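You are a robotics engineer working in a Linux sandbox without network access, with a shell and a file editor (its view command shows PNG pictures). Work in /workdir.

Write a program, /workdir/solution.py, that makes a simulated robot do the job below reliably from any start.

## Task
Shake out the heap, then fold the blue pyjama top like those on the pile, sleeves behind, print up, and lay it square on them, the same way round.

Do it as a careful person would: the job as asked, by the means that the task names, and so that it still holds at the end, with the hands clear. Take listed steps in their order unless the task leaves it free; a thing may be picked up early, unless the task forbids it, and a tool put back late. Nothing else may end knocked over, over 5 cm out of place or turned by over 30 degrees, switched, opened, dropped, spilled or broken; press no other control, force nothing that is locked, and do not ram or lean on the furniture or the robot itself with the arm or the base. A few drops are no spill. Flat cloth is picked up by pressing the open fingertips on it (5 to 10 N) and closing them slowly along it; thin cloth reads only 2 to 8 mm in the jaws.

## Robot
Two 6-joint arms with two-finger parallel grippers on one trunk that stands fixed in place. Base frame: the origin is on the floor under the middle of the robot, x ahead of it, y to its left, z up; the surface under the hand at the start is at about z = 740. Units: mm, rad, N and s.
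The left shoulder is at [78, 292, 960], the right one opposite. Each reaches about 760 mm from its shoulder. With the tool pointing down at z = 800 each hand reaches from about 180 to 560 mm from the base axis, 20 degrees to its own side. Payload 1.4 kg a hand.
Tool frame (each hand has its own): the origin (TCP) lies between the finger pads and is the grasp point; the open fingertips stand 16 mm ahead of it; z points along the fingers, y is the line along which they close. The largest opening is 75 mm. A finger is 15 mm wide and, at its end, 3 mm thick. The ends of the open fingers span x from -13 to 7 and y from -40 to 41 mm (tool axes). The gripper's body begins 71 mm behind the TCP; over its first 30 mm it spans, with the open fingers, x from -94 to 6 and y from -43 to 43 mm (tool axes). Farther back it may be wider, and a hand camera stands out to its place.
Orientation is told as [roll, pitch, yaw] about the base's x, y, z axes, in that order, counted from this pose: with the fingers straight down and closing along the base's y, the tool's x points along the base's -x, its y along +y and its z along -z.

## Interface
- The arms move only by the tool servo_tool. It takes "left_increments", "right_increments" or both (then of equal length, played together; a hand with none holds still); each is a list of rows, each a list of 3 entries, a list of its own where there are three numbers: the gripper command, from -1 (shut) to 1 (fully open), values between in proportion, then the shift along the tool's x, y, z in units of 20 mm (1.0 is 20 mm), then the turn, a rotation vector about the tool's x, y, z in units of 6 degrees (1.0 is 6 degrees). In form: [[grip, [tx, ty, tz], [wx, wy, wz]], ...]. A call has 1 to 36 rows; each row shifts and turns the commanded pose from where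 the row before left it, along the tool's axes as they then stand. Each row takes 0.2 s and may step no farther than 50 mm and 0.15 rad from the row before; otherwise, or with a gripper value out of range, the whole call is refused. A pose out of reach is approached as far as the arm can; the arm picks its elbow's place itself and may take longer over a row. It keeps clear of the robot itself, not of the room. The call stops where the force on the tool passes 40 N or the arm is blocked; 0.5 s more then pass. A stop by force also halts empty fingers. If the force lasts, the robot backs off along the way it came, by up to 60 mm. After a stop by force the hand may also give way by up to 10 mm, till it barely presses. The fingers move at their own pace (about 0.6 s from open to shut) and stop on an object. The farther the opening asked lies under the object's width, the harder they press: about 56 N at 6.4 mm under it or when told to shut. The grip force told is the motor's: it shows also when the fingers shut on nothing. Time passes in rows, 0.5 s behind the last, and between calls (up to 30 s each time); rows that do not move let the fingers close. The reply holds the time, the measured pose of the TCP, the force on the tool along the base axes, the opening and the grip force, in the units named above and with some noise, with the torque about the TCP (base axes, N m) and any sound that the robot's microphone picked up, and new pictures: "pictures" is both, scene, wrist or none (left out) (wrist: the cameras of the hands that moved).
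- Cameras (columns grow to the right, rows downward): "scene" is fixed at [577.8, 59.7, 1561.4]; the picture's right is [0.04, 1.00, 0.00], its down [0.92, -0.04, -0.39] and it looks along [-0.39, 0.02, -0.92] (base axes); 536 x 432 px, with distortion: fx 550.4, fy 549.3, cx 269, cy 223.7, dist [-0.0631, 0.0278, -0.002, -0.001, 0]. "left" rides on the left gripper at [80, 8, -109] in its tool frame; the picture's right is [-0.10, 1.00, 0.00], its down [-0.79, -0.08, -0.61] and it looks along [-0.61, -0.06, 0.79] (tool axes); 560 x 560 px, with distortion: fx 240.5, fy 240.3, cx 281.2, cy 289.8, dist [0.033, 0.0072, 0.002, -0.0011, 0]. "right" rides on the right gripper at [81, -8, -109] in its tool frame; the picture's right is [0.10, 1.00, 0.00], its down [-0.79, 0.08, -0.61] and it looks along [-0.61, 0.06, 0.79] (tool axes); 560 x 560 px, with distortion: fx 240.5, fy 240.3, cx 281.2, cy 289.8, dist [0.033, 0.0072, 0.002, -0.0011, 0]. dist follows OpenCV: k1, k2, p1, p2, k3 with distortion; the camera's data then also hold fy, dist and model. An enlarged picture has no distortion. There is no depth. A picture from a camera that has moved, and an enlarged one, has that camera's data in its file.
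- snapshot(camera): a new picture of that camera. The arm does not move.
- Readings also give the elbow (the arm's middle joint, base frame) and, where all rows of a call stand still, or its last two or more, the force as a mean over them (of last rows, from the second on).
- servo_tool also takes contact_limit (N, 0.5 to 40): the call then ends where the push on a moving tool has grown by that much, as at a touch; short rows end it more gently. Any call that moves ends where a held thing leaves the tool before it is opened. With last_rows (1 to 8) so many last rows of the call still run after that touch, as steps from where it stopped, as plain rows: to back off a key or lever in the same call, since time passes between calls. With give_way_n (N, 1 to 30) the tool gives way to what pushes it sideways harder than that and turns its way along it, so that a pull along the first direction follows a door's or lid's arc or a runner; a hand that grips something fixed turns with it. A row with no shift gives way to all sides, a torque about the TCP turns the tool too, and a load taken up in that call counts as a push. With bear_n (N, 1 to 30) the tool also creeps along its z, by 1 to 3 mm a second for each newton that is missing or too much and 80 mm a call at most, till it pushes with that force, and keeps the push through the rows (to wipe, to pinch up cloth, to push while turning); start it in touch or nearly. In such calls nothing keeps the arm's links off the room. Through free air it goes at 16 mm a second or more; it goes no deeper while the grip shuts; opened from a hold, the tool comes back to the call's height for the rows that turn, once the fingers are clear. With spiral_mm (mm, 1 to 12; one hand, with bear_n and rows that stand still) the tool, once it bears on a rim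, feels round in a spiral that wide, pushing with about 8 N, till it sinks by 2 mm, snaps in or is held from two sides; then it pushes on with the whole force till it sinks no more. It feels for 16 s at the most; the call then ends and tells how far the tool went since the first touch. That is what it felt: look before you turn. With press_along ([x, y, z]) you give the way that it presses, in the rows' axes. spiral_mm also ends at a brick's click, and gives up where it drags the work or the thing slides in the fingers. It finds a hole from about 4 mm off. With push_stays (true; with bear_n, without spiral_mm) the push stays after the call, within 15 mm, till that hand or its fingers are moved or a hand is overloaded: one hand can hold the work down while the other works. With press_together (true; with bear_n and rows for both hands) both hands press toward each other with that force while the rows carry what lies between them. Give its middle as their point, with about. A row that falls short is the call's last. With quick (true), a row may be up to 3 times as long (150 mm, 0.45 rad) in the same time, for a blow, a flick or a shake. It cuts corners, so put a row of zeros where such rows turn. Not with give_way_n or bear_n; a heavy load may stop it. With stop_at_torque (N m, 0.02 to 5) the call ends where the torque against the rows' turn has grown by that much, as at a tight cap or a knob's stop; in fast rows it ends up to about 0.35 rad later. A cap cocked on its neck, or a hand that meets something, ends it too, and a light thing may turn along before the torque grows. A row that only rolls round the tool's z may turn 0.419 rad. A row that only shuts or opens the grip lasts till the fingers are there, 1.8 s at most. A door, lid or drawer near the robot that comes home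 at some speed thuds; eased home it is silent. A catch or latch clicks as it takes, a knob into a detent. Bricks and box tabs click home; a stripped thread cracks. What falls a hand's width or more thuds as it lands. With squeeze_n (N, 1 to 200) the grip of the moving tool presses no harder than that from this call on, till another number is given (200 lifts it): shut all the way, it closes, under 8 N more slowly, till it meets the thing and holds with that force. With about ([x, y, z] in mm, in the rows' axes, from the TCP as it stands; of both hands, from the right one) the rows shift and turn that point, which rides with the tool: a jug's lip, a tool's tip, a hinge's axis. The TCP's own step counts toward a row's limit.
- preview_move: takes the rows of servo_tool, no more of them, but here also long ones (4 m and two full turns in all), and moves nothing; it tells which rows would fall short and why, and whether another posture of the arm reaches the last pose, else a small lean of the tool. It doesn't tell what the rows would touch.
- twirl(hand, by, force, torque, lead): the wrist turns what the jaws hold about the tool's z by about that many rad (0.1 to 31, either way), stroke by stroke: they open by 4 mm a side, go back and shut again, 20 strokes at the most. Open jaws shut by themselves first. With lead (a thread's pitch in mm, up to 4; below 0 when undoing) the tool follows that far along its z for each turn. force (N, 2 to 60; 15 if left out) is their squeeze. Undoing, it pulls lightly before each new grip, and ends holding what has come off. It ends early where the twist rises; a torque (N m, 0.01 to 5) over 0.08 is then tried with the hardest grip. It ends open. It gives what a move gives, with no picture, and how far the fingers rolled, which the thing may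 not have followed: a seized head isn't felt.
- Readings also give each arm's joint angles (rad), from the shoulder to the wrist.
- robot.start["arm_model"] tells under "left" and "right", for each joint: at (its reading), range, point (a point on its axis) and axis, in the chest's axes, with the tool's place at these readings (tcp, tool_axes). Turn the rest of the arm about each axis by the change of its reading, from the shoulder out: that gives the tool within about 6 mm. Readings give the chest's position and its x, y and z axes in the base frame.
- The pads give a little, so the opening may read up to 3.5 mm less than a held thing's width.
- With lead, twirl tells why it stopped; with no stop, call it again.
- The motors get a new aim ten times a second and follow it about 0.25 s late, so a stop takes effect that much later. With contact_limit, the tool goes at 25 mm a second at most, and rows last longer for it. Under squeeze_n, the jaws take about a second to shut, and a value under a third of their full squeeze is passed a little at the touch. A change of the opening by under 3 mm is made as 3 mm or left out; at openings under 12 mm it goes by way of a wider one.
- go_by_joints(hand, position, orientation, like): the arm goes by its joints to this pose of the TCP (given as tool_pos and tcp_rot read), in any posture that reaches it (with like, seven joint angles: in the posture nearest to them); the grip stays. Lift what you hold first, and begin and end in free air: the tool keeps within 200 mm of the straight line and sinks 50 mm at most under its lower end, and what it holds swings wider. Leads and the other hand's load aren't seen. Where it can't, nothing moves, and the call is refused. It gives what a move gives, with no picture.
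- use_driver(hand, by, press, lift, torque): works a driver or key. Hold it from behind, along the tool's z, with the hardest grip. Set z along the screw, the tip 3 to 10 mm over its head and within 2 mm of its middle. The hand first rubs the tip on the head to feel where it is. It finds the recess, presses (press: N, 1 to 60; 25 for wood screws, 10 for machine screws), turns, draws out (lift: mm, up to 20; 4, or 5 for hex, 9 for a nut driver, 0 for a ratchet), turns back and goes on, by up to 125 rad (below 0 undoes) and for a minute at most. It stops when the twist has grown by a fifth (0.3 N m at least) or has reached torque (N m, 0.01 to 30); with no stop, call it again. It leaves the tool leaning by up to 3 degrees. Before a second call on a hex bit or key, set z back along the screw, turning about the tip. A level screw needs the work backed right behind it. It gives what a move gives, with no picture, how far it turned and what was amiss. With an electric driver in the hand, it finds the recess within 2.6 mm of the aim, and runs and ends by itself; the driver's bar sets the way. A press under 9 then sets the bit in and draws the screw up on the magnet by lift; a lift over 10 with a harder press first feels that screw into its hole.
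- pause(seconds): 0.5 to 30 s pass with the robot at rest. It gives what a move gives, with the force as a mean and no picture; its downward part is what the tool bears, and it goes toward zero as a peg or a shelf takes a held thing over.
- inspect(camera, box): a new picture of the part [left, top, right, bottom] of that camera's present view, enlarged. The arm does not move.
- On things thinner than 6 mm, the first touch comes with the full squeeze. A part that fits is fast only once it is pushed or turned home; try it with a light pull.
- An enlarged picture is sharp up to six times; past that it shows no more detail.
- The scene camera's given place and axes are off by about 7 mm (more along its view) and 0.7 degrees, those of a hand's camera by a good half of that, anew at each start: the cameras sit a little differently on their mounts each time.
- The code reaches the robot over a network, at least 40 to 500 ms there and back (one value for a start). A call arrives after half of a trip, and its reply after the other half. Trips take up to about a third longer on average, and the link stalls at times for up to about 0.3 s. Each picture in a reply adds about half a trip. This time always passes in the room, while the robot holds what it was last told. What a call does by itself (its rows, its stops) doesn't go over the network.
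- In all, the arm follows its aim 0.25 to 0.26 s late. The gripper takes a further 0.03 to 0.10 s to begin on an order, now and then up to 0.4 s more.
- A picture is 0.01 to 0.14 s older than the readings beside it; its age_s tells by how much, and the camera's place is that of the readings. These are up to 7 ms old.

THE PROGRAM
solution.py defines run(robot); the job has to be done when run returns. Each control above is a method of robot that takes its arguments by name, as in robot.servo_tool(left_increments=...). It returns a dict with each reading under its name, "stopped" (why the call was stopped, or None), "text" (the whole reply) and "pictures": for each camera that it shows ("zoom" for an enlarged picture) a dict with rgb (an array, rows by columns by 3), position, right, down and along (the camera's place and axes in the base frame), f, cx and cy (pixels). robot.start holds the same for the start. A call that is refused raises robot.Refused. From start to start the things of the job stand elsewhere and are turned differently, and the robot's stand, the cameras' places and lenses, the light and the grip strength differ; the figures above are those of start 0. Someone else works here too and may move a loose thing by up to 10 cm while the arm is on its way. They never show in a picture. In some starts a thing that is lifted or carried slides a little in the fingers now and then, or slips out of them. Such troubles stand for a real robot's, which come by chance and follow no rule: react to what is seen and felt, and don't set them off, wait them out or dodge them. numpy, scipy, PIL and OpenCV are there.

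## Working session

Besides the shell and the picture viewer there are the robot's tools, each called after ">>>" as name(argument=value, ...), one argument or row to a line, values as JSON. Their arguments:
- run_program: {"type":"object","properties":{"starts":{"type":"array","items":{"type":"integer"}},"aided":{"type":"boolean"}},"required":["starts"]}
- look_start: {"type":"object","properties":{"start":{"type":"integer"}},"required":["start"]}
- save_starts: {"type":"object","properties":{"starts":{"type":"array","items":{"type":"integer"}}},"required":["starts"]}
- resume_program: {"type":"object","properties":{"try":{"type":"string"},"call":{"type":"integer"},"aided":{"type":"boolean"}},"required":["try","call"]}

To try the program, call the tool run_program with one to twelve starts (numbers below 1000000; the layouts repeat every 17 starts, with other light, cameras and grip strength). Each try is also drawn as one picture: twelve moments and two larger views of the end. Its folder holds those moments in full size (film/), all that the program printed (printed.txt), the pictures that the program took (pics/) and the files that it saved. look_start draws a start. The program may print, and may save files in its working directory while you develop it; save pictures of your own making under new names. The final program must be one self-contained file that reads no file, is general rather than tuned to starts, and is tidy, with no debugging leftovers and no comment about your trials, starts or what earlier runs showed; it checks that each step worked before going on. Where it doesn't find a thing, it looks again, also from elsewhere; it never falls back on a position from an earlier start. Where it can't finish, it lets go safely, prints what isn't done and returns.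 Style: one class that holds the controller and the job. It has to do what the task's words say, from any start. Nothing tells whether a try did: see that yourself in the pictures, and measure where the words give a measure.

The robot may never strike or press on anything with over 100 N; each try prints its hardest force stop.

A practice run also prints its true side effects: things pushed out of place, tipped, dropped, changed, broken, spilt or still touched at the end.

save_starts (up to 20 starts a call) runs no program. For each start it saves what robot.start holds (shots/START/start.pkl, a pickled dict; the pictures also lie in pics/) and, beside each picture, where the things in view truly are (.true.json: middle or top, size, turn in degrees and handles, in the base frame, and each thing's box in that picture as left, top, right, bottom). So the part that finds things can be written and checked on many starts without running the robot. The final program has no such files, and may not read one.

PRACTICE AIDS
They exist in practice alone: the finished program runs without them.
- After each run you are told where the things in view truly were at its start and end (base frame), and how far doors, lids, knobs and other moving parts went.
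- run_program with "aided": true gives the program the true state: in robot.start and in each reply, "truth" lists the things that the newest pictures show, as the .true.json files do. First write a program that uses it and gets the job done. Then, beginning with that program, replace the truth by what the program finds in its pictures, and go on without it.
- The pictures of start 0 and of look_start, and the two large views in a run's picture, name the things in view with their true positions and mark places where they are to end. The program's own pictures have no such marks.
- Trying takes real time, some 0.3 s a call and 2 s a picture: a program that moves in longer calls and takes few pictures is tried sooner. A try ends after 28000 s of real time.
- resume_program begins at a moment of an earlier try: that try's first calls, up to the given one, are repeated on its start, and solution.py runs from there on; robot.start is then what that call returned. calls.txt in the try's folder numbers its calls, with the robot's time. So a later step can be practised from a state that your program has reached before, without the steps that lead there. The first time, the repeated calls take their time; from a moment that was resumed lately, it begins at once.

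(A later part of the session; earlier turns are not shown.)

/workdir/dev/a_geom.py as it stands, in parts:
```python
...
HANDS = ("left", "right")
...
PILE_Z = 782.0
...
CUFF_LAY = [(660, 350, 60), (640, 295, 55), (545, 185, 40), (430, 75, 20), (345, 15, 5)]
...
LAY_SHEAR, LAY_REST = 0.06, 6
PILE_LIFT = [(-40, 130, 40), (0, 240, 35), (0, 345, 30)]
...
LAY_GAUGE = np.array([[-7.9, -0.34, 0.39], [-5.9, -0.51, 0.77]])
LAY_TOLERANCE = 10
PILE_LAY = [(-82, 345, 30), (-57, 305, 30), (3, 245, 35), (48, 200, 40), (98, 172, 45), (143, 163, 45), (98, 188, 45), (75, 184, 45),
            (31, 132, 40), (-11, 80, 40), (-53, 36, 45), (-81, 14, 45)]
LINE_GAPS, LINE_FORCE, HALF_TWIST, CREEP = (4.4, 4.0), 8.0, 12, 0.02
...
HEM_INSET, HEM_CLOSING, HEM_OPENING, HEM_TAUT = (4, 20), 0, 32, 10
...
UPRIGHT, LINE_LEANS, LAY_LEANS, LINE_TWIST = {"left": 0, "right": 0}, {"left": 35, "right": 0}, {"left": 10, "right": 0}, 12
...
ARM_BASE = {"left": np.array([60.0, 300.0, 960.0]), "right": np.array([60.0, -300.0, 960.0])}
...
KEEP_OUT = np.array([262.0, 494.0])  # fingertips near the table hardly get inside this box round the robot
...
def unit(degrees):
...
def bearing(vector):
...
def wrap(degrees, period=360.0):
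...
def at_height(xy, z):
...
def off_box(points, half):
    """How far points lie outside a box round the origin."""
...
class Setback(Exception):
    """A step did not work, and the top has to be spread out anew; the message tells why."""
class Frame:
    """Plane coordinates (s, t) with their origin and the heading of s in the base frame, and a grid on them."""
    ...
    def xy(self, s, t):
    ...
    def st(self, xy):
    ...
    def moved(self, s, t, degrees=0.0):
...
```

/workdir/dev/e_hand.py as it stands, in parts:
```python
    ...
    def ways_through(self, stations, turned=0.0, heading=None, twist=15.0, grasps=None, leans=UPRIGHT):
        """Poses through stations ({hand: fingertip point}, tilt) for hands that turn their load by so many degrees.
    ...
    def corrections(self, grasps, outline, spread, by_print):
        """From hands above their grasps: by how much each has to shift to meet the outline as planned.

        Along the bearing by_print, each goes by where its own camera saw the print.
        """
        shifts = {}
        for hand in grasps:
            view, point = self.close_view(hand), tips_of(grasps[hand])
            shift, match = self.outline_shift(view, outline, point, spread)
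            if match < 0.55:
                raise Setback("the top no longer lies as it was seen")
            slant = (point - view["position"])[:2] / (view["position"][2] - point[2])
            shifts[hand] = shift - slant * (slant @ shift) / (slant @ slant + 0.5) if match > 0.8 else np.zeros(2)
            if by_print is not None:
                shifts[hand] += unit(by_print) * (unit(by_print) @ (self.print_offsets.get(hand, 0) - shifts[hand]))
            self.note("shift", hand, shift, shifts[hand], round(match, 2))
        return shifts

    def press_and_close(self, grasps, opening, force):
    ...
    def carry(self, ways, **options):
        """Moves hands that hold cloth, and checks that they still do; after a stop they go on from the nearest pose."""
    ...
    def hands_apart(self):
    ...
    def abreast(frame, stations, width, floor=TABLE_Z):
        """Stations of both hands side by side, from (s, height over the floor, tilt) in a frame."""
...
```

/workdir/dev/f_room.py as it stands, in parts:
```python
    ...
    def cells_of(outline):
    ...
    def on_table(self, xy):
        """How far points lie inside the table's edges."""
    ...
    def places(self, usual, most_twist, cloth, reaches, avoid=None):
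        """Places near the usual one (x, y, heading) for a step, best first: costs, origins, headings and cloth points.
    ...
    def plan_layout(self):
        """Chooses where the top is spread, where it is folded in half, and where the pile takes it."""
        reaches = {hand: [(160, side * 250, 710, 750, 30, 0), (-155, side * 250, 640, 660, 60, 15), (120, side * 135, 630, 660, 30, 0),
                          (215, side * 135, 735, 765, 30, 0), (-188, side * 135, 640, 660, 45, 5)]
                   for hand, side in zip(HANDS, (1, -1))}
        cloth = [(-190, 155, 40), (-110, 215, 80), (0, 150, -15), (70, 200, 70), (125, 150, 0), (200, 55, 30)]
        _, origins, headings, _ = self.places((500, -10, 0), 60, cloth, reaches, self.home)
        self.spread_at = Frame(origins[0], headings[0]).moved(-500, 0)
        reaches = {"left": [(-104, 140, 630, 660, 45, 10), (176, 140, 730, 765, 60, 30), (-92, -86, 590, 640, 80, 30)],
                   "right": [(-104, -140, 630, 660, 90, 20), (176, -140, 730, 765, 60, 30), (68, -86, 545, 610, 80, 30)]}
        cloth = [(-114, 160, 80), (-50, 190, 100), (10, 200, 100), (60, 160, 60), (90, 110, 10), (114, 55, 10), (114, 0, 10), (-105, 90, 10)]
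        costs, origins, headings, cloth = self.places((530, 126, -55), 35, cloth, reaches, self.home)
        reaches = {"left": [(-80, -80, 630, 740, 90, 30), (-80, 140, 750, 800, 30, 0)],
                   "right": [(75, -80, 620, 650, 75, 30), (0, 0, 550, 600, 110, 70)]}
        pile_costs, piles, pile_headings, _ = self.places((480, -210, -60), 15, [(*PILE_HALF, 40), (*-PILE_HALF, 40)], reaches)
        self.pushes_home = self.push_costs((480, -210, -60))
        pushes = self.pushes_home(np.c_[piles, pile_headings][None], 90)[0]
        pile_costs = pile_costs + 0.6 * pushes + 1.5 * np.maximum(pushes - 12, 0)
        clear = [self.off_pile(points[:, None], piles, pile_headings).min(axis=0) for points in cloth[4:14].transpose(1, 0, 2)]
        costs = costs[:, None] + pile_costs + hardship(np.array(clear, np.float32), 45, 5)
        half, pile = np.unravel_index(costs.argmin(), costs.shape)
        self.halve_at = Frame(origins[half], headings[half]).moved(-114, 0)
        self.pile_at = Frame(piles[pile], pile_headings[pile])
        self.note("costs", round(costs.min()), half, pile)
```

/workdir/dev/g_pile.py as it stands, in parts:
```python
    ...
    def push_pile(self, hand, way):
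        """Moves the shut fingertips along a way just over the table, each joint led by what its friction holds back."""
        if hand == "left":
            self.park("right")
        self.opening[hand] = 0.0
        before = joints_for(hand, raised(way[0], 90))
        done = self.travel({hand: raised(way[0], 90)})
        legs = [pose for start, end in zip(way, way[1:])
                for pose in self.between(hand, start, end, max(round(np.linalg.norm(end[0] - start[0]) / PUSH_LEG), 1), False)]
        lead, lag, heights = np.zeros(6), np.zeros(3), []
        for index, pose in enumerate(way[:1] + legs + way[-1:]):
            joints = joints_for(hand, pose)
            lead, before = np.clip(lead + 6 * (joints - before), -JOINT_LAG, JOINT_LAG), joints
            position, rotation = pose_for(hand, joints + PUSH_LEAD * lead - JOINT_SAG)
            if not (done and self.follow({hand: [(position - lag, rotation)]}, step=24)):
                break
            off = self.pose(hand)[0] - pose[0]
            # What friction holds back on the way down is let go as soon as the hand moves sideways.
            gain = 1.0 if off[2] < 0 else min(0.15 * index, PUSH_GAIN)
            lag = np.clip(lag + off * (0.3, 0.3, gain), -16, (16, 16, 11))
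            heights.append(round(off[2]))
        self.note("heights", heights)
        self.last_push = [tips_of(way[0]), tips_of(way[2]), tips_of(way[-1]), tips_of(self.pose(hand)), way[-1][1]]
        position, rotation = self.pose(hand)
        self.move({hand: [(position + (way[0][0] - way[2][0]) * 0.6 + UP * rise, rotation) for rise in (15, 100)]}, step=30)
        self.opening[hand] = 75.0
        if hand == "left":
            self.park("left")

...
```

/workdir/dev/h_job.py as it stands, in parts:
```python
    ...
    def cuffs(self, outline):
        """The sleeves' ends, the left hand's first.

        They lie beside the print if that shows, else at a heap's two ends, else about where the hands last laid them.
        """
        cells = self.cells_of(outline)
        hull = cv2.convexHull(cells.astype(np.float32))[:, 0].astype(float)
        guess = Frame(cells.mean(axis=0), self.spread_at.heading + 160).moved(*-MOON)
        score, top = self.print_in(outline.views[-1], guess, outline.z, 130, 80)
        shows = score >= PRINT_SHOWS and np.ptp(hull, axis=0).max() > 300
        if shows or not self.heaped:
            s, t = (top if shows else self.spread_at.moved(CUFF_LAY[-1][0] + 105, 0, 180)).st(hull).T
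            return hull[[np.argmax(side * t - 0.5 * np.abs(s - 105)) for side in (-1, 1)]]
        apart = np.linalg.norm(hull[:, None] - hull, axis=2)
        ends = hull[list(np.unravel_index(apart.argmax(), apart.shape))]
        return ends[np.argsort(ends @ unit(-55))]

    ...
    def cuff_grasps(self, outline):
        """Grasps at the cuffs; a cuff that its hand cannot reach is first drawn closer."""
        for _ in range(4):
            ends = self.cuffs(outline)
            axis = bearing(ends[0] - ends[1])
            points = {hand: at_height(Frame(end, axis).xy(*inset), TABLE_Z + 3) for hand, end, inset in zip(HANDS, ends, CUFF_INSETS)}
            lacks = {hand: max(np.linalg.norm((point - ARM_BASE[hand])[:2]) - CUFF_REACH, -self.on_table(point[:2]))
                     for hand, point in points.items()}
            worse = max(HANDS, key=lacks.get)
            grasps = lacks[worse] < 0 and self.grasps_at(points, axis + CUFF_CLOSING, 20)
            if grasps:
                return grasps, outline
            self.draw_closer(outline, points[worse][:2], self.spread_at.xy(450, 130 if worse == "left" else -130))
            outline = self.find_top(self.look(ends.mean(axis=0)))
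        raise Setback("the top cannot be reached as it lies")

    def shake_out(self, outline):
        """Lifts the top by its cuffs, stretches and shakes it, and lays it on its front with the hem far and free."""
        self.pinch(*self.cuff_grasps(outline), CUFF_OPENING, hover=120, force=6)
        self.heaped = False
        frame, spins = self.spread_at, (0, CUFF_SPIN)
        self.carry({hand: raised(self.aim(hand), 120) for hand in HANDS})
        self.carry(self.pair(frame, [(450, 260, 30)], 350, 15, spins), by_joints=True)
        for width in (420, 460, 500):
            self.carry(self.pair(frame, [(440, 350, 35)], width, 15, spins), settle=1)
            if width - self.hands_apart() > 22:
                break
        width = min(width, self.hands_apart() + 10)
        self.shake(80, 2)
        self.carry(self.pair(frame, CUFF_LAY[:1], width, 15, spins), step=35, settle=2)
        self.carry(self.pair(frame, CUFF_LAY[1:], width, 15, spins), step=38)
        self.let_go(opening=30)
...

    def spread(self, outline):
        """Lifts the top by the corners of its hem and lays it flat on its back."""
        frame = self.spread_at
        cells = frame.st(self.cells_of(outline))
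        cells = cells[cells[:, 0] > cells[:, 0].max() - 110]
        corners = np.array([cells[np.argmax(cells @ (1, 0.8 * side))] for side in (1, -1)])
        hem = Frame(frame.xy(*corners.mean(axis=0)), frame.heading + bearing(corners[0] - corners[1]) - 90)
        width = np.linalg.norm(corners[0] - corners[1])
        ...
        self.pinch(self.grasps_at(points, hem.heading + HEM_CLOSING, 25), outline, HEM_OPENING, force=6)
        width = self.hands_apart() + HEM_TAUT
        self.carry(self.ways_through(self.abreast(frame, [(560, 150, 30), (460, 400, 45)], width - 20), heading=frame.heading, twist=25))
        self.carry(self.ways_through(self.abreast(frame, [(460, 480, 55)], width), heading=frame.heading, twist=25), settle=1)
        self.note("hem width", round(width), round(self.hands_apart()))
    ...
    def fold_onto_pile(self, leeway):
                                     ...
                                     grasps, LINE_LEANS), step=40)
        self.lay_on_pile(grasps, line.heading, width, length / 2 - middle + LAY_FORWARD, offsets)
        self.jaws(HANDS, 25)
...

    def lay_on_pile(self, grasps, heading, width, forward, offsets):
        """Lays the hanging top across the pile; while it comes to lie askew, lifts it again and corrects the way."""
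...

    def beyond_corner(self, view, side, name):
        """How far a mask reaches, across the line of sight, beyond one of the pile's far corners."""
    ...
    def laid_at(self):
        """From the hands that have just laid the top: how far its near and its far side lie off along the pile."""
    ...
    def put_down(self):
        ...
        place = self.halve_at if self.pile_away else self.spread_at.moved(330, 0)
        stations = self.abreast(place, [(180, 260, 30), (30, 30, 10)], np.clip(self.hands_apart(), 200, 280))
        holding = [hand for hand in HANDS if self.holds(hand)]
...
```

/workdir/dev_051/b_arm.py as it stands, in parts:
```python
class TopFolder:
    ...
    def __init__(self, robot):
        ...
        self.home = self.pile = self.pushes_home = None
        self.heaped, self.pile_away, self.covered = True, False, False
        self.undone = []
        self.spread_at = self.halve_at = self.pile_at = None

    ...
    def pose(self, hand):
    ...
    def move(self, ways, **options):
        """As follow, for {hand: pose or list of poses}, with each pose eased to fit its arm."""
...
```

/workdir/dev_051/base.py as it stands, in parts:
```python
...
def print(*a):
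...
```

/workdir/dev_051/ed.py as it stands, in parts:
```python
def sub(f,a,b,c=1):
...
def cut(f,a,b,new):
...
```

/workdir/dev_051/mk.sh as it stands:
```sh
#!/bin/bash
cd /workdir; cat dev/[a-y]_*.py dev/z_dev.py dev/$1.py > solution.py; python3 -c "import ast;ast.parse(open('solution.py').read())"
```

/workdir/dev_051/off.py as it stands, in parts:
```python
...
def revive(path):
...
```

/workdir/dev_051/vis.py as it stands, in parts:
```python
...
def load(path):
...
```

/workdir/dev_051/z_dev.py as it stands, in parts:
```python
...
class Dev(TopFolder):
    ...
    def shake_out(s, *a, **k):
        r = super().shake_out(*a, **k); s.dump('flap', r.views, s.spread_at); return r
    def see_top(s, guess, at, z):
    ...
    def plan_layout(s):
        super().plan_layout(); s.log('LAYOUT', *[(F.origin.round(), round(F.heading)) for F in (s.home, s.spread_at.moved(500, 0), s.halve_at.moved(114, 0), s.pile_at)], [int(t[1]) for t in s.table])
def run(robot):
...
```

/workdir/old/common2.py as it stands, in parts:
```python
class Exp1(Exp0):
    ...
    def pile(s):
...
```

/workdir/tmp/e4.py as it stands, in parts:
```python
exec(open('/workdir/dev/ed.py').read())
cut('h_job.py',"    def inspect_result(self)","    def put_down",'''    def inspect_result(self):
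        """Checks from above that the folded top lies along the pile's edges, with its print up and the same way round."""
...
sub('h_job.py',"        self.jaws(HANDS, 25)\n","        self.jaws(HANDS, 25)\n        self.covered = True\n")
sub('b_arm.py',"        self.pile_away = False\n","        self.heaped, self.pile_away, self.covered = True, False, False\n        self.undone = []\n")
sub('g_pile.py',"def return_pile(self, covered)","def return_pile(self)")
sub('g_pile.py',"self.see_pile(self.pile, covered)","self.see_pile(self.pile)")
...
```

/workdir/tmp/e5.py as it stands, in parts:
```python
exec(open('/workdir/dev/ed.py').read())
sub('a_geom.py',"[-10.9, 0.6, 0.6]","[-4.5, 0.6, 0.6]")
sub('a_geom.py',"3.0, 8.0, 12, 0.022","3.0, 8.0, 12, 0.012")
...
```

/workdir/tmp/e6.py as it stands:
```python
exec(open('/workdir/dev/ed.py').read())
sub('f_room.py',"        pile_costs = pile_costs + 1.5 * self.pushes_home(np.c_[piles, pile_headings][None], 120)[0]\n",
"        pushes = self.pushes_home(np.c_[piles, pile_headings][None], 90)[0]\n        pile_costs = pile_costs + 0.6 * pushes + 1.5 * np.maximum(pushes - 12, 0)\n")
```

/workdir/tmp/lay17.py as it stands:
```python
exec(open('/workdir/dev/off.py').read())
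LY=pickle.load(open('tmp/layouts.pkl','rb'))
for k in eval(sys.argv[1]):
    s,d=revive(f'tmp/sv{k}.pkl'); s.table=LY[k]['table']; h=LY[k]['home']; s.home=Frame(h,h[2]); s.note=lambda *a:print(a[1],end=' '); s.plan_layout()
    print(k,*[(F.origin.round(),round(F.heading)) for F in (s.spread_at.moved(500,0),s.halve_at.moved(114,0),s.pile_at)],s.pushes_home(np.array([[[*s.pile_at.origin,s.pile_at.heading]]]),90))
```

```bash
cd /workdir; export OMP_NUM_THREADS=1; mkdir -p dev_053; cp dev/[a-z]_*.py dev_053/; cat > tmp/sp17.py <<'E'
exec(open('/workdir/dev/off.py').read())
LY=pickle.load(open('tmp/layouts.pkl','rb'))
for k in range(17):
    s,d=revive(f'tmp/sv{k}.pkl'); s.table=LY[k]['table']; h=LY[k]['home']; s.home=Frame(h,h[2])
    reaches = {hand: [(160, side * 250, 710, 750, 30, 0), (-155, side * 250, 640, 660, 60, 15), (120, side * 135, 630, 660, 30, 0),
                          (215, side * 135, 735, 765, 30, 0), (-188, side * 135, 640, 660, 45, 5)] for hand, side in zip(HANDS, (1, -1))}
    cloth = [(-190, 155, 40), (-110, 215, 80), (0, 150, -15), (70, 200, 70), (125, 150, 0), (200, 55, 30)]
    c, o, hd, _ = s.places((500, -10, 0), 60, cloth, reaches, s.home)
    A=Frame(o[0],hd[0])
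    reaches = {hand: [(0, side * 135, 630, 660, 30, 0), (215, side * 135, 735, 765, 30, 0), (-188, side * 135, 640, 660, 45, 5)] for hand, side in zip(HANDS, (1, -1))}
    cloth = [(-190, 155, 40), (0, 150, -15), (100, 240, 50), (185, 140, 25), (200, 55, 30)]
    c2, o, hd, _ = s.places((*A.origin, A.heading), 60, cloth, reaches, s.home)
    B=Frame(o[0],hd[0])
    def m(F): return [int(min(s.on_table(F.xy(a,b)),s.on_table(F.xy(a,-b)))) for a,b in [(-190,155),(0,150),(100,240),(185,140),(215,0)]], [int(max(np.linalg.norm(F.xy(a,sd*135)-ARM_BASE[h][:2]) for h,sd in zip(HANDS,(1,-1)))) for a in (0,215)], int(min(off_box(F.xy(-188,sd*135),KEEP_OUT) for sd in (1,-1)))
    print(k,A.origin,round(A.heading),round(c[0],1),*m(A),'|',B.origin,round(B.heading),round(c2[0],1),*m(B))
E
python3 tmp/sp17.py
```

```text
0 [500. -10.] 0 0.0 [72, 262, 175, 220, 191] [473, 677] 50 | [500. -10.] 0 0.0 [72, 262, 175, 220, 191] [473, 677] 50
1 [ 464. -262.] 6 49.1 [3, 100, -33, -35, 30] [578, 725] 0 | [ 500. -322.] 17 9.3 [83, 141, 10, -15, 26] [635, 742] 18
2 [512. -10.] 0 0.0 [10, 134, 0, 11, 90] [484, 689] 61 | [512. -22.] -1 0.0 [18, 141, 7, 21, 101] [491, 696] 59
3 [500. -10.] 0 0.0 [65, 255, 176, 183, 154] [473, 677] 50 | [500. -10.] 0 0.0 [65, 255, 176, 183, 154] [473, 677] 50
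4 [500. -10.] 0 0.0 [70, 153, 62, 161, 213] [473, 677] 50 | [500. -10.] 0 0.0 [70, 153, 62, 161, 213] [473, 677] 50
5 [500. -10.] 0 0.0 [87, 217, 127, 174, 144] [473, 677] 50 | [500. -10.] 0 0.0 [87, 217, 127, 174, 144] [473, 677] 50
6 [500. -10.] 0 0.0 [35, 225, 209, 286, 257] [473, 677] 50 | [500. -10.] 0 0.0 [35, 225, 209, 286, 257] [473, 677] 50
7 [500. -22.] -1 0.0 [10, 152, 120, 134, 216] [480, 684] 47 | [500. -22.] -1 0.0 [10, 152, 120, 134, 216] [480, 684] 47
8 [500. -10.] 0 0.0 [93, 196, 105, 205, 199] [473, 677] 50 | [500. -10.] 0 0.0 [93, 196, 105, 205, 199] [473, 677] 50
9 [548.  86.] -7 3.8 [-8, 114, 107, 238, 332] [535, 725] 83 | [548. 110.] -5 0.1 [6, 134, 132, 223, 309] [550, 737] 87
10 [500. -10.] 0 0.0 [25, 210, 121, 222, 266] [473, 677] 50 | [500. -10.] 0 0.0 [25, 210, 121, 222, 266] [473, 677] 50
11 [500. -10.] 0 0.0 [61, 201, 110, 179, 150] [473, 677] 50 | [500. -10.] 0 0.0 [61, 201, 110, 179, 150] [473, 677] 50
12 [500. -10.] 0 0.0 [35, 225, 165, 264, 244] [473, 677] 50 | [500. -10.] 0 0.0 [35, 225, 165, 264, 244] [473, 677] 50
13 [500. -10.] 0 0.0 [29, 205, 115, 215, 261] [473, 677] 50 | [500. -10.] 0 0.0 [29, 205, 115, 215, 261] [473, 677] 50
14 [500. -10.] 0 0.0 [82, 206, 114, 182, 155] [473, 677] 50 | [500. -10.] 0 0.0 [82, 206, 114, 182, 155] [473, 677] 50
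15 [500. -10.] 0 0.0 [60, 250, 163, 130, 101] [473, 677] 50 | [500. -10.] 0 0.0 [60, 250, 163, 130, 101] [473, 677] 50
16 [524. -70.] 0 0.7 [4, 125, -8, 3, 82] [520, 719] 73 | [512. -94.] -2 0.1 [11, 147, 13, 30, 114] [525, 723] 56
```

```bash
cd /workdir; export OMP_NUM_THREADS=1; cat > tmp/e1.py <<'E'
exec(open('/workdir/dev/ed.py').read())
cut('f_room.py','''        """Chooses where the top is spread,''','''        reaches = {"left": [(-104, 140''','''        """Chooses where the top is shaken out, where it is spread, where it is folded in half, and where the pile takes it."""
        def for_both(points):
            return {hand: [(s, side * t, *limits) for s, t, *limits in points] for hand, side in zip(HANDS, (1, -1))}

        reaches = for_both([(160, 250, 710, 750, 30, 0), (-155, 250, 640, 660, 60, 15), (120, 135, 630, 660, 30, 0)])
        cloth = [(-190, 155, 40), (-110, 215, 80), (0, 150, -15), (70, 200, 70), (125, 150, 0)]
        _, origins, headings, _ = self.places((500, -10, 0), 60, cloth, reaches, self.home)
        self.shake_at = Frame(origins[0], headings[0]).moved(-500, 0)
        reaches = for_both([(215, 135, 735, 765, 30, 0), (-188, 135, 640, 660, 45, 5), (0, 135, 630, 660, 30, 0)])
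        cloth = [(-190, 155, 40), (0, 150, -15), (100, 240, 50), (185, 140, 25), (200, 55, 30)]
        _, origins, headings, _ = self.places((*origins[0], headings[0]), 60, cloth, reaches, self.home)
        self.spread_at = Frame(origins[0], headings[0]).moved(-500, 0)
''')
E
cat dev/ed.py; python3 tmp/e1.py; sed -n '/def plan_layout/,$p' dev/f_room.py; sed -i 's/for F in (s.spread_at.moved(500,0)/for F in (s.shake_at.moved(500,0),s.spread_at.moved(500,0)/' tmp/lay17.py; python3 tmp/lay17.py '[1,2,7,9,16]'
```

```text
def sub(f,a,b,c=1):
    f='/workdir/dev/'+f; s=open(f).read(); assert s.count(a)>=1,(f,a); open(f,'w').write(s.replace(a,b) if c==0 else s.replace(a,b,c))
def cut(f,a,b,new):
    f='/workdir/dev/'+f; s=open(f).read(); i=s.index(a); j=s.index(b,i) if b else len(s); open(f,'w').write(s[:i]+new+s[j:])
    def plan_layout(self):
        """Chooses where the top is shaken out, where it is spread, where it is folded in half, and where the pile takes it."""
        def for_both(points):
            return {hand: [(s, side * t, *limits) for s, t, *limits in points] for hand, side in zip(HANDS, (1, -1))}

        reaches = for_both([(160, 250, 710, 750, 30, 0), (-155, 250, 640, 660, 60, 15), (120, 135, 630, 660, 30, 0)])
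        cloth = [(-190, 155, 40), (-110, 215, 80), (0, 150, -15), (70, 200, 70), (125, 150, 0)]
        _, origins, headings, _ = self.places((500, -10, 0), 60, cloth, reaches, self.home)
        self.shake_at = Frame(origins[0], headings[0]).moved(-500, 0)
        reaches = for_both([(215, 135, 735, 765, 30, 0), (-188, 135, 640, 660, 45, 5), (0, 135, 630, 660, 30, 0)])
        cloth = [(-190, 155, 40), (0, 150, -15), (100, 240, 50), (185, 140, 25), (200, 55, 30)]
        _, origins, headings, _ = self.places((*origins[0], headings[0]), 60, cloth, reaches, self.home)
        self.spread_at = Frame(origins[0], headings[0]).moved(-500, 0)
        reaches = {"left": [(-104, 140, 630, 660, 45, 10), (176, 140, 730, 765, 60, 30), (-92, -86, 590, 640, 80, 30)],
                   "right": [(-104, -140, 630, 660, 90, 20), (176, -140, 730, 765, 60, 30), (68, -86, 545, 610, 80, 30)]}
        cloth = [(-114, 160, 80), (-50, 190, 100), (10, 200, 100), (60, 160, 60), (90, 110, 10), (114, 55, 10), (114, 0, 10), (-105, 90, 10)]
        costs, origins, headings, cloth = self.places((530, 126, -55), 35, cloth, reaches, self.home)
        reaches = {"left": [(-80, -80, 630, 740, 90, 30), (-80, 140, 750, 800, 30, 0)],
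                   "right": [(75, -80, 620, 650, 75, 30), (0, 0, 550, 600, 110, 70)]}
        pile_costs, piles, pile_headings, _ = self.places((480, -210, -60), 15, [(*PILE_HALF, 40), (*-PILE_HALF, 40)], reaches)
        self.pushes_home = self.push_costs((480, -210, -60))
        pushes = self.pushes_home(np.c_[piles, pile_headings][None], 90)[0]
        pile_costs = pile_costs + 0.6 * pushes + 1.5 * np.maximum(pushes - 12, 0)
        clear = [self.off_pile(points[:, None], piles, pile_headings).min(axis=0) for points in cloth[4:14].transpose(1, 0, 2)]
        costs = costs[:, None] + pile_costs + hardship(np.array(clear, np.float32), 45, 5)
        half, pile = np.unravel_index(costs.argmin(), costs.shape)
        self.halve_at = Frame(origins[half], headings[half]).moved(-114, 0)
        self.pile_at = Frame(piles[pile], pile_headings[pile])
        self.note("costs", round(costs.min()), half, pile)
83 1 (array([ 440., -262.]), 1) (array([ 500., -322.]), 17) (array([ 434., -126.]), -48) (array([ 420., -402.]), -80) [[11.5]]
9 2 (array([512., -10.]), 0) (array([512., -22.]), -1) (array([506.,  78.]), -59) (array([ 444., -234.]), -68) [[11.8]]
13 7 (array([500., -22.]), -1) (array([500., -22.]), -1) (array([530., 126.]), -55) (array([ 432., -234.]), -68) [[14.1]]
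24 9 (array([548.,  86.]), -7) (array([548., 110.]), -5) (array([494., 234.]), -60) (array([504., -54.]), -41) [[15.1]]
11 16 (array([524., -70.]), 0) (array([512., -94.]), -2) (array([494.,  30.]), -63) (array([ 432., -282.]), -73) [[12.1]]
```

```bash
cd /workdir; export OMP_NUM_THREADS=1; cat > tmp/e2.py <<'E'
exec(open('/workdir/dev/ed.py').read())
sub('b_arm.py','self.spread_at = self.halve_at','self.shake_at = self.spread_at = self.halve_at')
sub('b_arm.py','self.heaped, self.pile_away, self.covered = True, False, False','self.heaped, self.pile_away, self.covered, self.looked_again = True, False, False, False')
sub('h_job.py','self.spread_at.heading + 160','self.shake_at.heading + 160')
sub('h_job.py','self.spread_at.moved(CUFF_LAY','self.shake_at.moved(CUFF_LAY')
sub('h_job.py','self.spread_at.xy(450, 130','self.shake_at.xy(450, 130')
sub('h_job.py','frame, spins = self.spread_at,','frame, spins = self.shake_at,')
sub('h_job.py','''        frame = self.spread_at
        cells = frame.st(self.cells_of(outline))
''','''        cells = self.shake_at.st(self.cells_of(outline))
''')
sub('h_job.py','''Frame(frame.xy(*corners.mean(axis=0)), frame.heading + bearing(corners[0] - corners[1]) - 90)''','''self.shake_at.moved(*corners.mean(axis=0), bearing(corners[0] - corners[1]) - 90)''')
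sub('h_job.py','''        width = self.hands_apart() + HEM_TAUT
        self.carry(self.ways_through(self.abreast(frame, [(560, 150, 30), (460, 400, 45)], width - 20), heading=frame.heading, twist=25))
''','''        frame, width = self.spread_at, self.hands_apart() + HEM_TAUT
        self.carry(self.ways_through(self.abreast(frame, [(560, 150, 30), (460, 400, 45)], width - 20),
                                     wrap(frame.heading - self.shake_at.heading), frame.heading, twist=25))
''')
sub('e_hand.py','''            if match < 0.55:
                raise''','''            if match < 0.55 and not self.looked_again:
                self.looked_again = True
                raise''')
sub('e_hand.py','''        return shifts
''','''        self.looked_again = False
        return shifts
''')
sub('g_pile.py','lead, lag, heights = np.zeros(6), np.zeros(3), []','lead, lag = np.zeros(6), np.zeros(3)')
cut('g_pile.py','            heights.append','        position, rotation = self.pose(hand)\n        self.move({hand: [(position + (way','')
sub('h_job.py','np.clip(self.hands_apart(), 200, 280)','np.clip(self.hands_apart(), 130, 280)')
sub('h_job.py','LAY_FORWARD, offsets)','LAY_FORWARD, offsets, leeway)')
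cut('h_job.py','    def lay_on_pile','    def beyond_corner','''    def lay_on_pile(self, grasps, heading, width, forward, offsets, leeway):
        """Lays the hanging top across the pile; while it comes to lie askew, lifts it again and corrects the way."""
        # While the pile is pushed home, the top creeps a little ahead on it.
        midway = Frame(self.pile.origin, self.pile.heading + wrap(self.home.heading - self.pile.heading) / 2)
        creep = CREEP * midway.st(self.home.origin)
        turned, shift = wrap(self.pile.heading + 90 - heading), np.zeros(2)
        across = self.pile.moved(forward - creep[0], -creep[1], 90)
        for tolerance, gain in zip((10, 12, 14, 22 * leeway), (0.9, 0.7, 0.7, 0.0)):
            # Hanging, the top leans toward its fold, so the hands stay toward the collar by a share of their height.
            shear = (LAY_SHEAR + (shift[1] - shift[0]) / 180) * unit(self.pile.heading)
            stations = [({hand: point + offsets[hand] + at_height(shear * (point[2] - PILE_Z), 0) for hand, point in points.items()}, tilt)
                        for points, tilt in self.abreast(across, PILE_LAY, width, PILE_Z)]
            ways = self.ways_through(stations, turned, across.heading, LINE_TWIST, grasps, LAY_LEANS)
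            self.carry({hand: way[0] for hand, way in ways.items()}, step=35, settle=LAY_REST)
            self.carry({hand: way[1:] for hand, way in ways.items()}, step=25, settle=2, pictures="wrist")
            error = self.laid_at() + creep[0]
            self.note("laid", shift, "error", error)
            if np.abs(error).max() < tolerance:
                return
            shift = np.clip(shift - gain * error, -40, 40)
            across = self.pile.moved(forward + shift[0] - creep[0], -creep[1], 90)
            self.carry(self.ways_through(self.abreast(across, PILE_LIFT, width, PILE_Z), turned, across.heading, LINE_TWIST,
                                         grasps, LINE_LEANS), step=40)
        raise Setback("the top does not come to lie square on the pile")

''')
sub('a_geom.py','LAY_TOLERANCE = 10\n','')
sub('z_dev.py',"r.views, s.spread_at)","r.views, s.shake_at)")
sub('z_dev.py',"(s.home, s.spread_at","(s.home, s.shake_at.moved(500, 0), s.spread_at")
E
python3 tmp/e2.py; bash dev/mk.sh exp16; cat dev/fake.py | head -60; for n in 1 0; do timeout 250 python3 dev/fake.py $n 2>&1 | tail -3; done; cat tmp/sum.py
```

```text
"""dry run of solution.py against a kinematic stand-in with recorded pictures (catches crashes only)"""
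import sys, os, pickle, numpy as np
from scipy.spatial.transform import Rotation as Rot
N=int(sys.argv[1]); d=f'/workdir/tmp/dry_start{N}'; os.makedirs(d,exist_ok=True); os.chdir(d)
G={}; exec(compile(open('/workdir/solution.py').read(),'solution.py','exec'),G)
import cv2
st=pickle.load(open(f'/workdir/shots/{N%17}/start.pkl','rb')); R0=np.diag([-1.,1,-1])
class Fake:
    class Refused(Exception): pass
    def __init__(s):
        s.start=st; s.p={h:(np.array(st[h+'_tool_pos']),Rot.from_euler('xyz',st[h+'_tcp_rot']).as_matrix()@R0) for h in ('left','right')}; s.t=0; s.g=dict(left=75,right=75)
    def rep(s,cams=()):
        r=dict(st,text='',stopped=None,t=s.t,pictures={c:st['pictures'][c] for c in cams},truth=[])
        for h,(p,R) in s.p.items(): r[h+'_tool_pos']=p.tolist(); r[h+'_tcp_rot']=Rot.from_matrix(R@R0).as_euler('xyz').tolist(); r[h+'_finger_gap']=max(3,s.g[h])
        return r
    def servo_tool(s,pictures=None,quick=False,**k):
        for h in s.p:
            rows=k.get(h+'_increments')
            if not rows: continue
            assert len(rows)<=36; p,R=s.p[h]
            for g,t,w in rows:
                assert np.linalg.norm(t)*20<=(150 if quick else 50) and np.linalg.norm(w)*np.radians(6)<=(.45 if quick else .15),(t,w)
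                p=p+R@np.array(t)*20; R=R@Rot.from_rotvec(np.array(w)*np.radians(6)).as_matrix(); s.g[h]=(g+1)*37.5
                q=G['joints_for'](h,(p,R))
                if q is None or (q<G['JOINT_MIN']).any() or (q>G['JOINT_MAX']).any(): print('ROW OUT',s.t,h,p.round(),None if q is None else q.round(2))
            s.p[h]=p,R; n=len(rows)
        s.t+=n*.2+.5
        return s.rep(dict(both=('scene','left','right'),wrist=('left','right'),scene=('scene',)).get(pictures,()))
    def snapshot(s,camera): return s.rep([camera])

LY=pickle.load(open('/workdir/tmp/layouts.pkl','rb'))[N%17]; Frame=G['Frame']; E=G['Exp']; W=dict(pile=Frame(LY['home'],LY['home'][2]))
def shape(F,f):
    g=Frame(F.xy(200,0),0,(-500,500),(-500,500)); a,b=F.st(g.points(0)).transpose(2,0,1); return G['Outline'](g,f(a,b),744,[None])
shirt=lambda a,b:((a>np.maximum(0.53*(abs(b)-53),0))&(a<410)&(abs(b)<153))|((a>90)&(a<180)&(abs(b)<220))
def survey(s):
    s.table=LY['table']; s.home=s.pile=W['pile']; s.room_yaw=0; s.look_down(s.home.origin); g=Frame(LY['heap'].mean(0),0); m=np.zeros(g.shape,np.uint8)
    cv2.fillConvexPoly(m,cv2.convexHull(((g.st(LY['heap'])+400)/2)[:,::-1].astype(np.int32)),1); W['heap']=m; W['g']=g; return G['Outline'](g,m>0,744,[None])
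def find_top(s,views,z=0):
    import inspect; s.views=views
    if inspect.stack()[1].function=='cuff_grasps':
        g=W['g']; p=G['tips_of'](W['drop']); cv2.line(W['heap'],(200,200),tuple(((g.st(p)+400)/2)[::-1].astype(int).tolist()),1,12); return G['Outline'](g,W['heap']>0,744,[None])
    return shape(s.spread_at,lambda a,b:(a>350)&(a<630)&(abs(b)<152))
def see_top(s,guess,at,z): s.views=s.look(guess.xy(at,0)); return shape(guess,shirt if at>150 else lambda a,b:shirt(a,b)&(a<226)),guess
def see_pile(s,near,hand='right'): s.look_down(near.origin,hand); return W['pile']
def wrapm(name,after):
    old=getattr(E,name)
    def f(s,*a,**k): r=old(s,*a,**k); after(s,r,*a); return r
    setattr(E,name,f)
wrapm('draw_pile',lambda s,r,p,goal:W.update(pile=goal)); wrapm('next_push',lambda s,r,*a:r and W.update(pile=r[2])); wrapm('let_go',lambda s,r,*a:W.update(drop=s.aim('left')))
E.survey=survey; E.find_top=find_top; E.see_top=see_top; E.see_pile=see_pile; E.print_in=lambda s,v,g,*a:(1.0 if v else 0,g); E.laid_at=lambda s:np.zeros(3); E.locate=lambda s,v:v; E.find_lines=lambda s,v:v; E.outline_shift=lambda s,*a:(np.zeros(2),1.); E.dump=lambda *a,**k:None
op=E.play; GAP=[999,0]
def play(s,paths,**k):
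    g=s.least_gap(paths)
    if g<GAP[0]: GAP[:]=g,f.t
    return op(s,paths,**k)
E.play=play
f=Fake(); G['run'](f); L=open('log.txt').read().split('\n'); print(N,'t',round(f.t),'gap',np.round(GAP),'pushes',sum(l.startswith('push to') for l in L),[l for l in L if l.startswith('EXC')])
Not done: an edge of the top lies 98 mm from the pile's
1 t 294 gap [42. 71.] pushes 10 []
Not done: an edge of the top lies 125 mm from the pile's
0 t 221 gap [ 44. 124.] pushes 6 []
import re,glob,sys,ast,numpy as np
run=sys.argv[1]
for d in sorted(glob.glob(f'runs/{run}_start*'),key=lambda d:int(d.split('start')[1].split('_')[0])):
    L=open(d+'/log.txt').read().split('\n'); n=int(d.split('start')[1].split('_')[0]); g=lambda k:[l for l in L if l.startswith(k)]
    num=lambda t:[float(x) for x in re.findall(r'-?\d+\.?\d*',t)]
    out=f'{n}({n%17})'
    sc=g('score') or g('SCORE')
    if sc:
        c=np.array(ast.literal_eval(re.search(r'corners (.*) neck',sc[-1])[1])); q=lambda a,b:c[np.argmax(c@(a,b))]; own=np.array(ast.literal_eval(sc[-1].split('own ')[1]))
        out+=' fold %d,%d collar %d,%d near %d,%d far %d,%d'%(q(-1,-1)[0],q(-1,1)[0],q(1,-1)[0],q(1,1)[0],q(-1,-1)[1],q(1,-1)[1],q(-1,1)[1],q(1,1)[1])+' neck %d,%d'%tuple(num(re.search(r'neck (.*) top',sc[-1])[1]))+' top %d'%num(re.search(r'top (\S+)',sc[-1])[1])[0]+' hem %d,%d'%tuple(own[:2,0])
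    P=[num(l) for l in g('PILE')]
    if P: out+=' | off %d/%d'%(np.hypot(P[-1][0]-P[0][0],P[-1][1]-P[0][1]),(P[-1][2]-P[0][2]+180)%360-180)
    out+=' lays %d pushes %d'%(len(g('laid')),len(g('push to')))+' thin'*len(g('thin'))+' missed'*len(g('missed'))+' STOP'*sum('stopped in' in l for l in L)
    print(out,*[l[:60] for l in g('SETBACK')+g('EXC')])
```

```bash
cd /workdir; export OMP_NUM_THREADS=1; (for n in 2 7 9; do timeout 250 python3 dev/fake.py $n 2>&1 | tail -1; done) & (for n in 16 15 5; do timeout 250 python3 dev/fake.py $n 2>&1 | tail -1; done); wait
```

```text
2 t 265 gap [ 40. 106.] pushes 8 []
16 t 268 gap [ 39. 129.] pushes 8 []
15 t 223 gap [ 43. 127.] pushes 5 []
7 t 267 gap [ 44. 132.] pushes 8 []
5 t 245 gap [ 44. 128.] pushes 6 []
9 t 243 gap [ 40. 139.] pushes 6 []
```

>>> run_program(
  starts=[222,239,256,273,221,223,224,226,230,231,236,237],
  aided=true,
)

```text
start 222: the program ran to its end; ended at 210 s after 82 calls; force stops 0; side effects: pyjama top on the floor; picture: runs/054_start222/film.png
truly, at the start (base frame, mm): blue pyjama top middle [393.0, -330.0, 771.0], its own corners (two of the hem, then the upper outer ends) [[326.0, -289.0, 741.0], [390.0, -325.0, 742.0], [373.0, -442.0, 741.0], [395.0, -238.0, 741.0]], the middle of its top edge [446.0, -401.0, 745.0], 21% lying open
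truly, at the end (base frame, mm): 
Not done: the top is not folded on the pile: the blue top is not to be seen

start 239: the program ran to its end; ended at 342 s after 120 calls; force stops 0; side effects: none; picture: runs/054_start239/film.png
truly, at the start (base frame, mm): blue pyjama top middle [393.0, -330.0, 771.0], its own corners (two of the hem, then the upper outer ends) [[326.0, -289.0, 741.0], [390.0, -325.0, 742.0], [373.0, -442.0, 741.0], [395.0, -238.0, 741.0]], the middle of its top edge [446.0, -401.0, 745.0], 21% lying open
truly, at the end (base frame, mm): blue pyjama top middle [517.0, -460.0, 764.0], its own corners (two of the hem, then the upper outer ends) [[466.0, -479.0, 756.0], [451.0, -476.0, 776.0], [580.0, -446.0, 756.0], [556.0, -347.0, 744.0]], the middle of its top edge [491.0, -554.0, 744.0], 25% lying open
Not done: the top is not folded on the pile: the top does not come to lie neatly

start 256: the program ran to its end; ended at 511 s after 274 calls; force stops 2, the hardest at 40 N; side effects: none; picture: runs/054_start256/film.png
truly, at the start (base frame, mm): blue pyjama top middle [393.0, -330.0, 771.0], its own corners (two of the hem, then the upper outer ends) [[326.0, -289.0, 741.0], [390.0, -325.0, 742.0], [373.0, -442.0, 741.0], [395.0, -238.0, 741.0]], the middle of its top edge [446.0, -401.0, 745.0], 21% lying open
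truly, at the end (base frame, mm): blue pyjama top middle [-94.0, -841.0, 796.0], its own corners (two of the hem, then the upper outer ends) [[4.0, -862.0, 783.0], [-16.0, -898.0, 783.0], [-79.0, -803.0, 805.0], [-75.0, -871.0, 782.0]], the middle of its top edge [0.0, -893.0, 787.0], 25% lying open
The top lies folded on the pile.

start 273: the program ran to its end; ended at 395 s after 146 calls; force stops 0; side effects: none; picture: runs/054_start273/film.png
truly, at the start (base frame, mm): blue pyjama top middle [393.0, -330.0, 771.0], its own corners (two of the hem, then the upper outer ends) [[326.0, -289.0, 741.0], [390.0, -325.0, 742.0], [373.0, -442.0, 741.0], [395.0, -238.0, 741.0]], the middle of its top edge [446.0, -401.0, 745.0], 21% lying open
truly, at the end (base frame, mm): blue pyjama top middle [484.0, -311.0, 748.0], its own corners (two of the hem, then the upper outer ends) [[268.0, -248.0, 765.0], [370.0, -514.0, 759.0], [674.0, -389.0, 772.0], [513.0, -113.0, 748.0]], the middle of its top edge [651.0, -246.0, 747.0], 77% lying open
Not done: the top is not folded on the pile: the top does not come to lie neatly

start 221: the program ran to its end; ended at 300 s after 139 calls; force stops 0; side effects: none; picture: runs/054_start221/film.png
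truly, at the start (base frame, mm): blue pyjama top middle [461.0, 95.0, 771.0], its own corners (two of the hem, then the upper outer ends) [[383.0, 87.0, 741.0], [456.0, 97.0, 742.0], [514.0, -6.0, 741.0], [406.0, 169.0, 741.0]], the middle of its top edge [546.0, 72.0, 745.0], 20% lying open
truly, at the end (base frame, mm): blue pyjama top middle [517.0, -510.0, 795.0], its own corners (two of the hem, then the upper outer ends) [[618.0, -508.0, 784.0], [607.0, -563.0, 783.0], [547.0, -490.0, 796.0], [532.0, -542.0, 783.0]], the middle of its top edge [625.0, -507.0, 788.0], 28% lying open; folded orange pyjama top middle [522.0, -514.0, 771.0], turned -94.0 degrees
The top lies folded on the pile.

start 223: the program ran to its end; ended at 374 s after 189 calls; force stops 0; side effects: none; picture: runs/054_start223/film.png
truly, at the start (base frame, mm): blue pyjama top middle [428.0, 15.0, 771.0], its own corners (two of the hem, then the upper outer ends) [[379.0, 75.0, 741.0], [427.0, 20.0, 742.0], [373.0, -85.0, 741.0], [461.0, 102.0, 741.0]], the middle of its top edge [456.0, -69.0, 745.0], 21% lying open
truly, at the end (base frame, mm): blue pyjama top middle [62.0, -597.0, 793.0], its own corners (two of the hem, then the upper outer ends) [[103.0, -684.0, 789.0], [61.0, -704.0, 788.0], [112.0, -618.0, 793.0], [37.0, -609.0, 787.0]], the middle of its top edge [81.0, -703.0, 789.0], 29% lying open
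The top lies folded on the pile.

start 224: the program ran to its end; ended at 324 s after 149 calls; force stops 0; side effects: none; picture: runs/054_start224/film.png
truly, at the start (base frame, mm): blue pyjama top middle [360.0, 139.0, 771.0], its own corners (two of the hem, then the upper outer ends) [[291.0, 101.0, 741.0], [354.0, 139.0, 742.0], [447.0, 66.0, 741.0], [280.0, 186.0, 741.0]], the middle of its top edge [447.0, 151.0, 745.0], 21% lying open
truly, at the end (base frame, mm): blue pyjama top middle [360.0, -493.0, 797.0], its own corners (two of the hem, then the upper outer ends) [[464.0, -534.0, 786.0], [405.0, -573.0, 794.0], [384.0, -487.0, 799.0], [368.0, -520.0, 783.0]], the middle of its top edge [447.0, -535.0, 791.0], 28% lying open; folded orange pyjama top middle [369.0, -499.0, 771.0], turned -119.0 degrees; folded green pyjama top middle [363.0, -501.0, 750.0], turned -122.0 degrees
The top lies folded on the pile.

start 226: the program ran to its end; ended at 378 s after 204 calls; force stops 0; side effects: none; picture: runs/054_start226/film.png
truly, at the start (base frame, mm): blue pyjama top middle [436.0, 78.0, 771.0], its own corners (two of the hem, then the upper outer ends) [[358.0, 70.0, 741.0], [431.0, 80.0, 742.0], [488.0, -23.0, 741.0], [381.0, 153.0, 741.0]], the middle of its top edge [521.0, 55.0, 745.0], 20% lying open
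truly, at the end (base frame, mm): blue pyjama top middle [322.0, -673.0, 796.0], its own corners (two of the hem, then the upper outer ends) [[418.0, -697.0, 789.0], [414.0, -725.0, 783.0], [354.0, -668.0, 800.0], [304.0, -709.0, 783.0]], the middle of its top edge [426.0, -684.0, 793.0], 28% lying open
The top lies folded on the pile.

start 230: the program ran to its end; ended at 398 s after 161 calls; force stops 0; side effects: none; picture: runs/054_start230/film.png
truly, at the start (base frame, mm): blue pyjama top middle [443.0, 264.0, 771.0], its own corners (two of the hem, then the upper outer ends) [[382.0, 216.0, 741.0], [437.0, 263.0, 742.0], [541.0, 207.0, 741.0], [357.0, 298.0, 741.0]], the middle of its top edge [528.0, 290.0, 745.0], 20% lying open
truly, at the end (base frame, mm): blue pyjama top middle [758.0, -264.0, 794.0], its own corners (two of the hem, then the upper outer ends) [[805.0, -172.0, 783.0], [880.0, -222.0, 783.0], [762.0, -227.0, 793.0], [803.0, -265.0, 783.0]], the middle of its top edge [810.0, -177.0, 793.0], 28% lying open
The top lies folded on the pile.

start 231: the program ran to its end; ended at 368 s after 189 calls; force stops 0; side effects: none; picture: runs/054_start231/film.png
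truly, at the start (base frame, mm): blue pyjama top middle [433.0, 95.0, 771.0], its own corners (two of the hem, then the upper outer ends) [[355.0, 85.0, 741.0], [427.0, 97.0, 742.0], [487.0, -5.0, 741.0], [376.0, 168.0, 741.0]], the middle of its top edge [519.0, 74.0, 745.0], 20% lying open
truly, at the end (base frame, mm): blue pyjama top middle [521.0, -658.0, 793.0], its own corners (two of the hem, then the upper outer ends) [[592.0, -606.0, 783.0], [640.0, -661.0, 782.0], [572.0, -628.0, 789.0], [532.0, -697.0, 788.0]], the middle of its top edge [621.0, -613.0, 786.0], 28% lying open
The top lies folded on the pile.

start 236: the program ran to its end; ended at 324 s after 161 calls; force stops 0; side effects: none; picture: runs/054_start236/film.png
truly, at the start (base frame, mm): blue pyjama top middle [399.0, 142.0, 771.0], its own corners (two of the hem, then the upper outer ends) [[324.0, 163.0, 741.0], [395.0, 146.0, 742.0], [411.0, 29.0, 741.0], [375.0, 232.0, 741.0]], the middle of its top edge [470.0, 90.0, 745.0], 20% lying open
truly, at the end (base frame, mm): blue pyjama top middle [393.0, -653.0, 796.0], its own corners (two of the hem, then the upper outer ends) [[490.0, -687.0, 783.0], [491.0, -725.0, 783.0], [426.0, -662.0, 791.0], [366.0, -679.0, 782.0]], the middle of its top edge [498.0, -659.0, 791.0], 28% lying open
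The top lies folded on the pile.

start 237: the program ran to its end; ended at 497 s after 240 calls; force stops 0; side effects: none; picture: runs/054_start237/film.png
truly, at the start (base frame, mm): blue pyjama top middle [383.0, -106.0, 771.0], its own corners (two of the hem, then the upper outer ends) [[341.0, -41.0, 741.0], [383.0, -101.0, 742.0], [317.0, -198.0, 741.0], [425.0, -24.0, 741.0]], the middle of its top edge [401.0, -193.0, 745.0], 20% lying open
truly, at the end (base frame, mm): blue pyjama top middle [-19.0, -596.0, 793.0], its own corners (two of the hem, then the upper outer ends) [[85.0, -615.0, 783.0], [58.0, -657.0, 783.0], [31.0, -603.0, 795.0], [-27.0, -623.0, 786.0]], the middle of its top edge [76.0, -651.0, 787.0], 28% lying open
The top lies folded on the pile.
```

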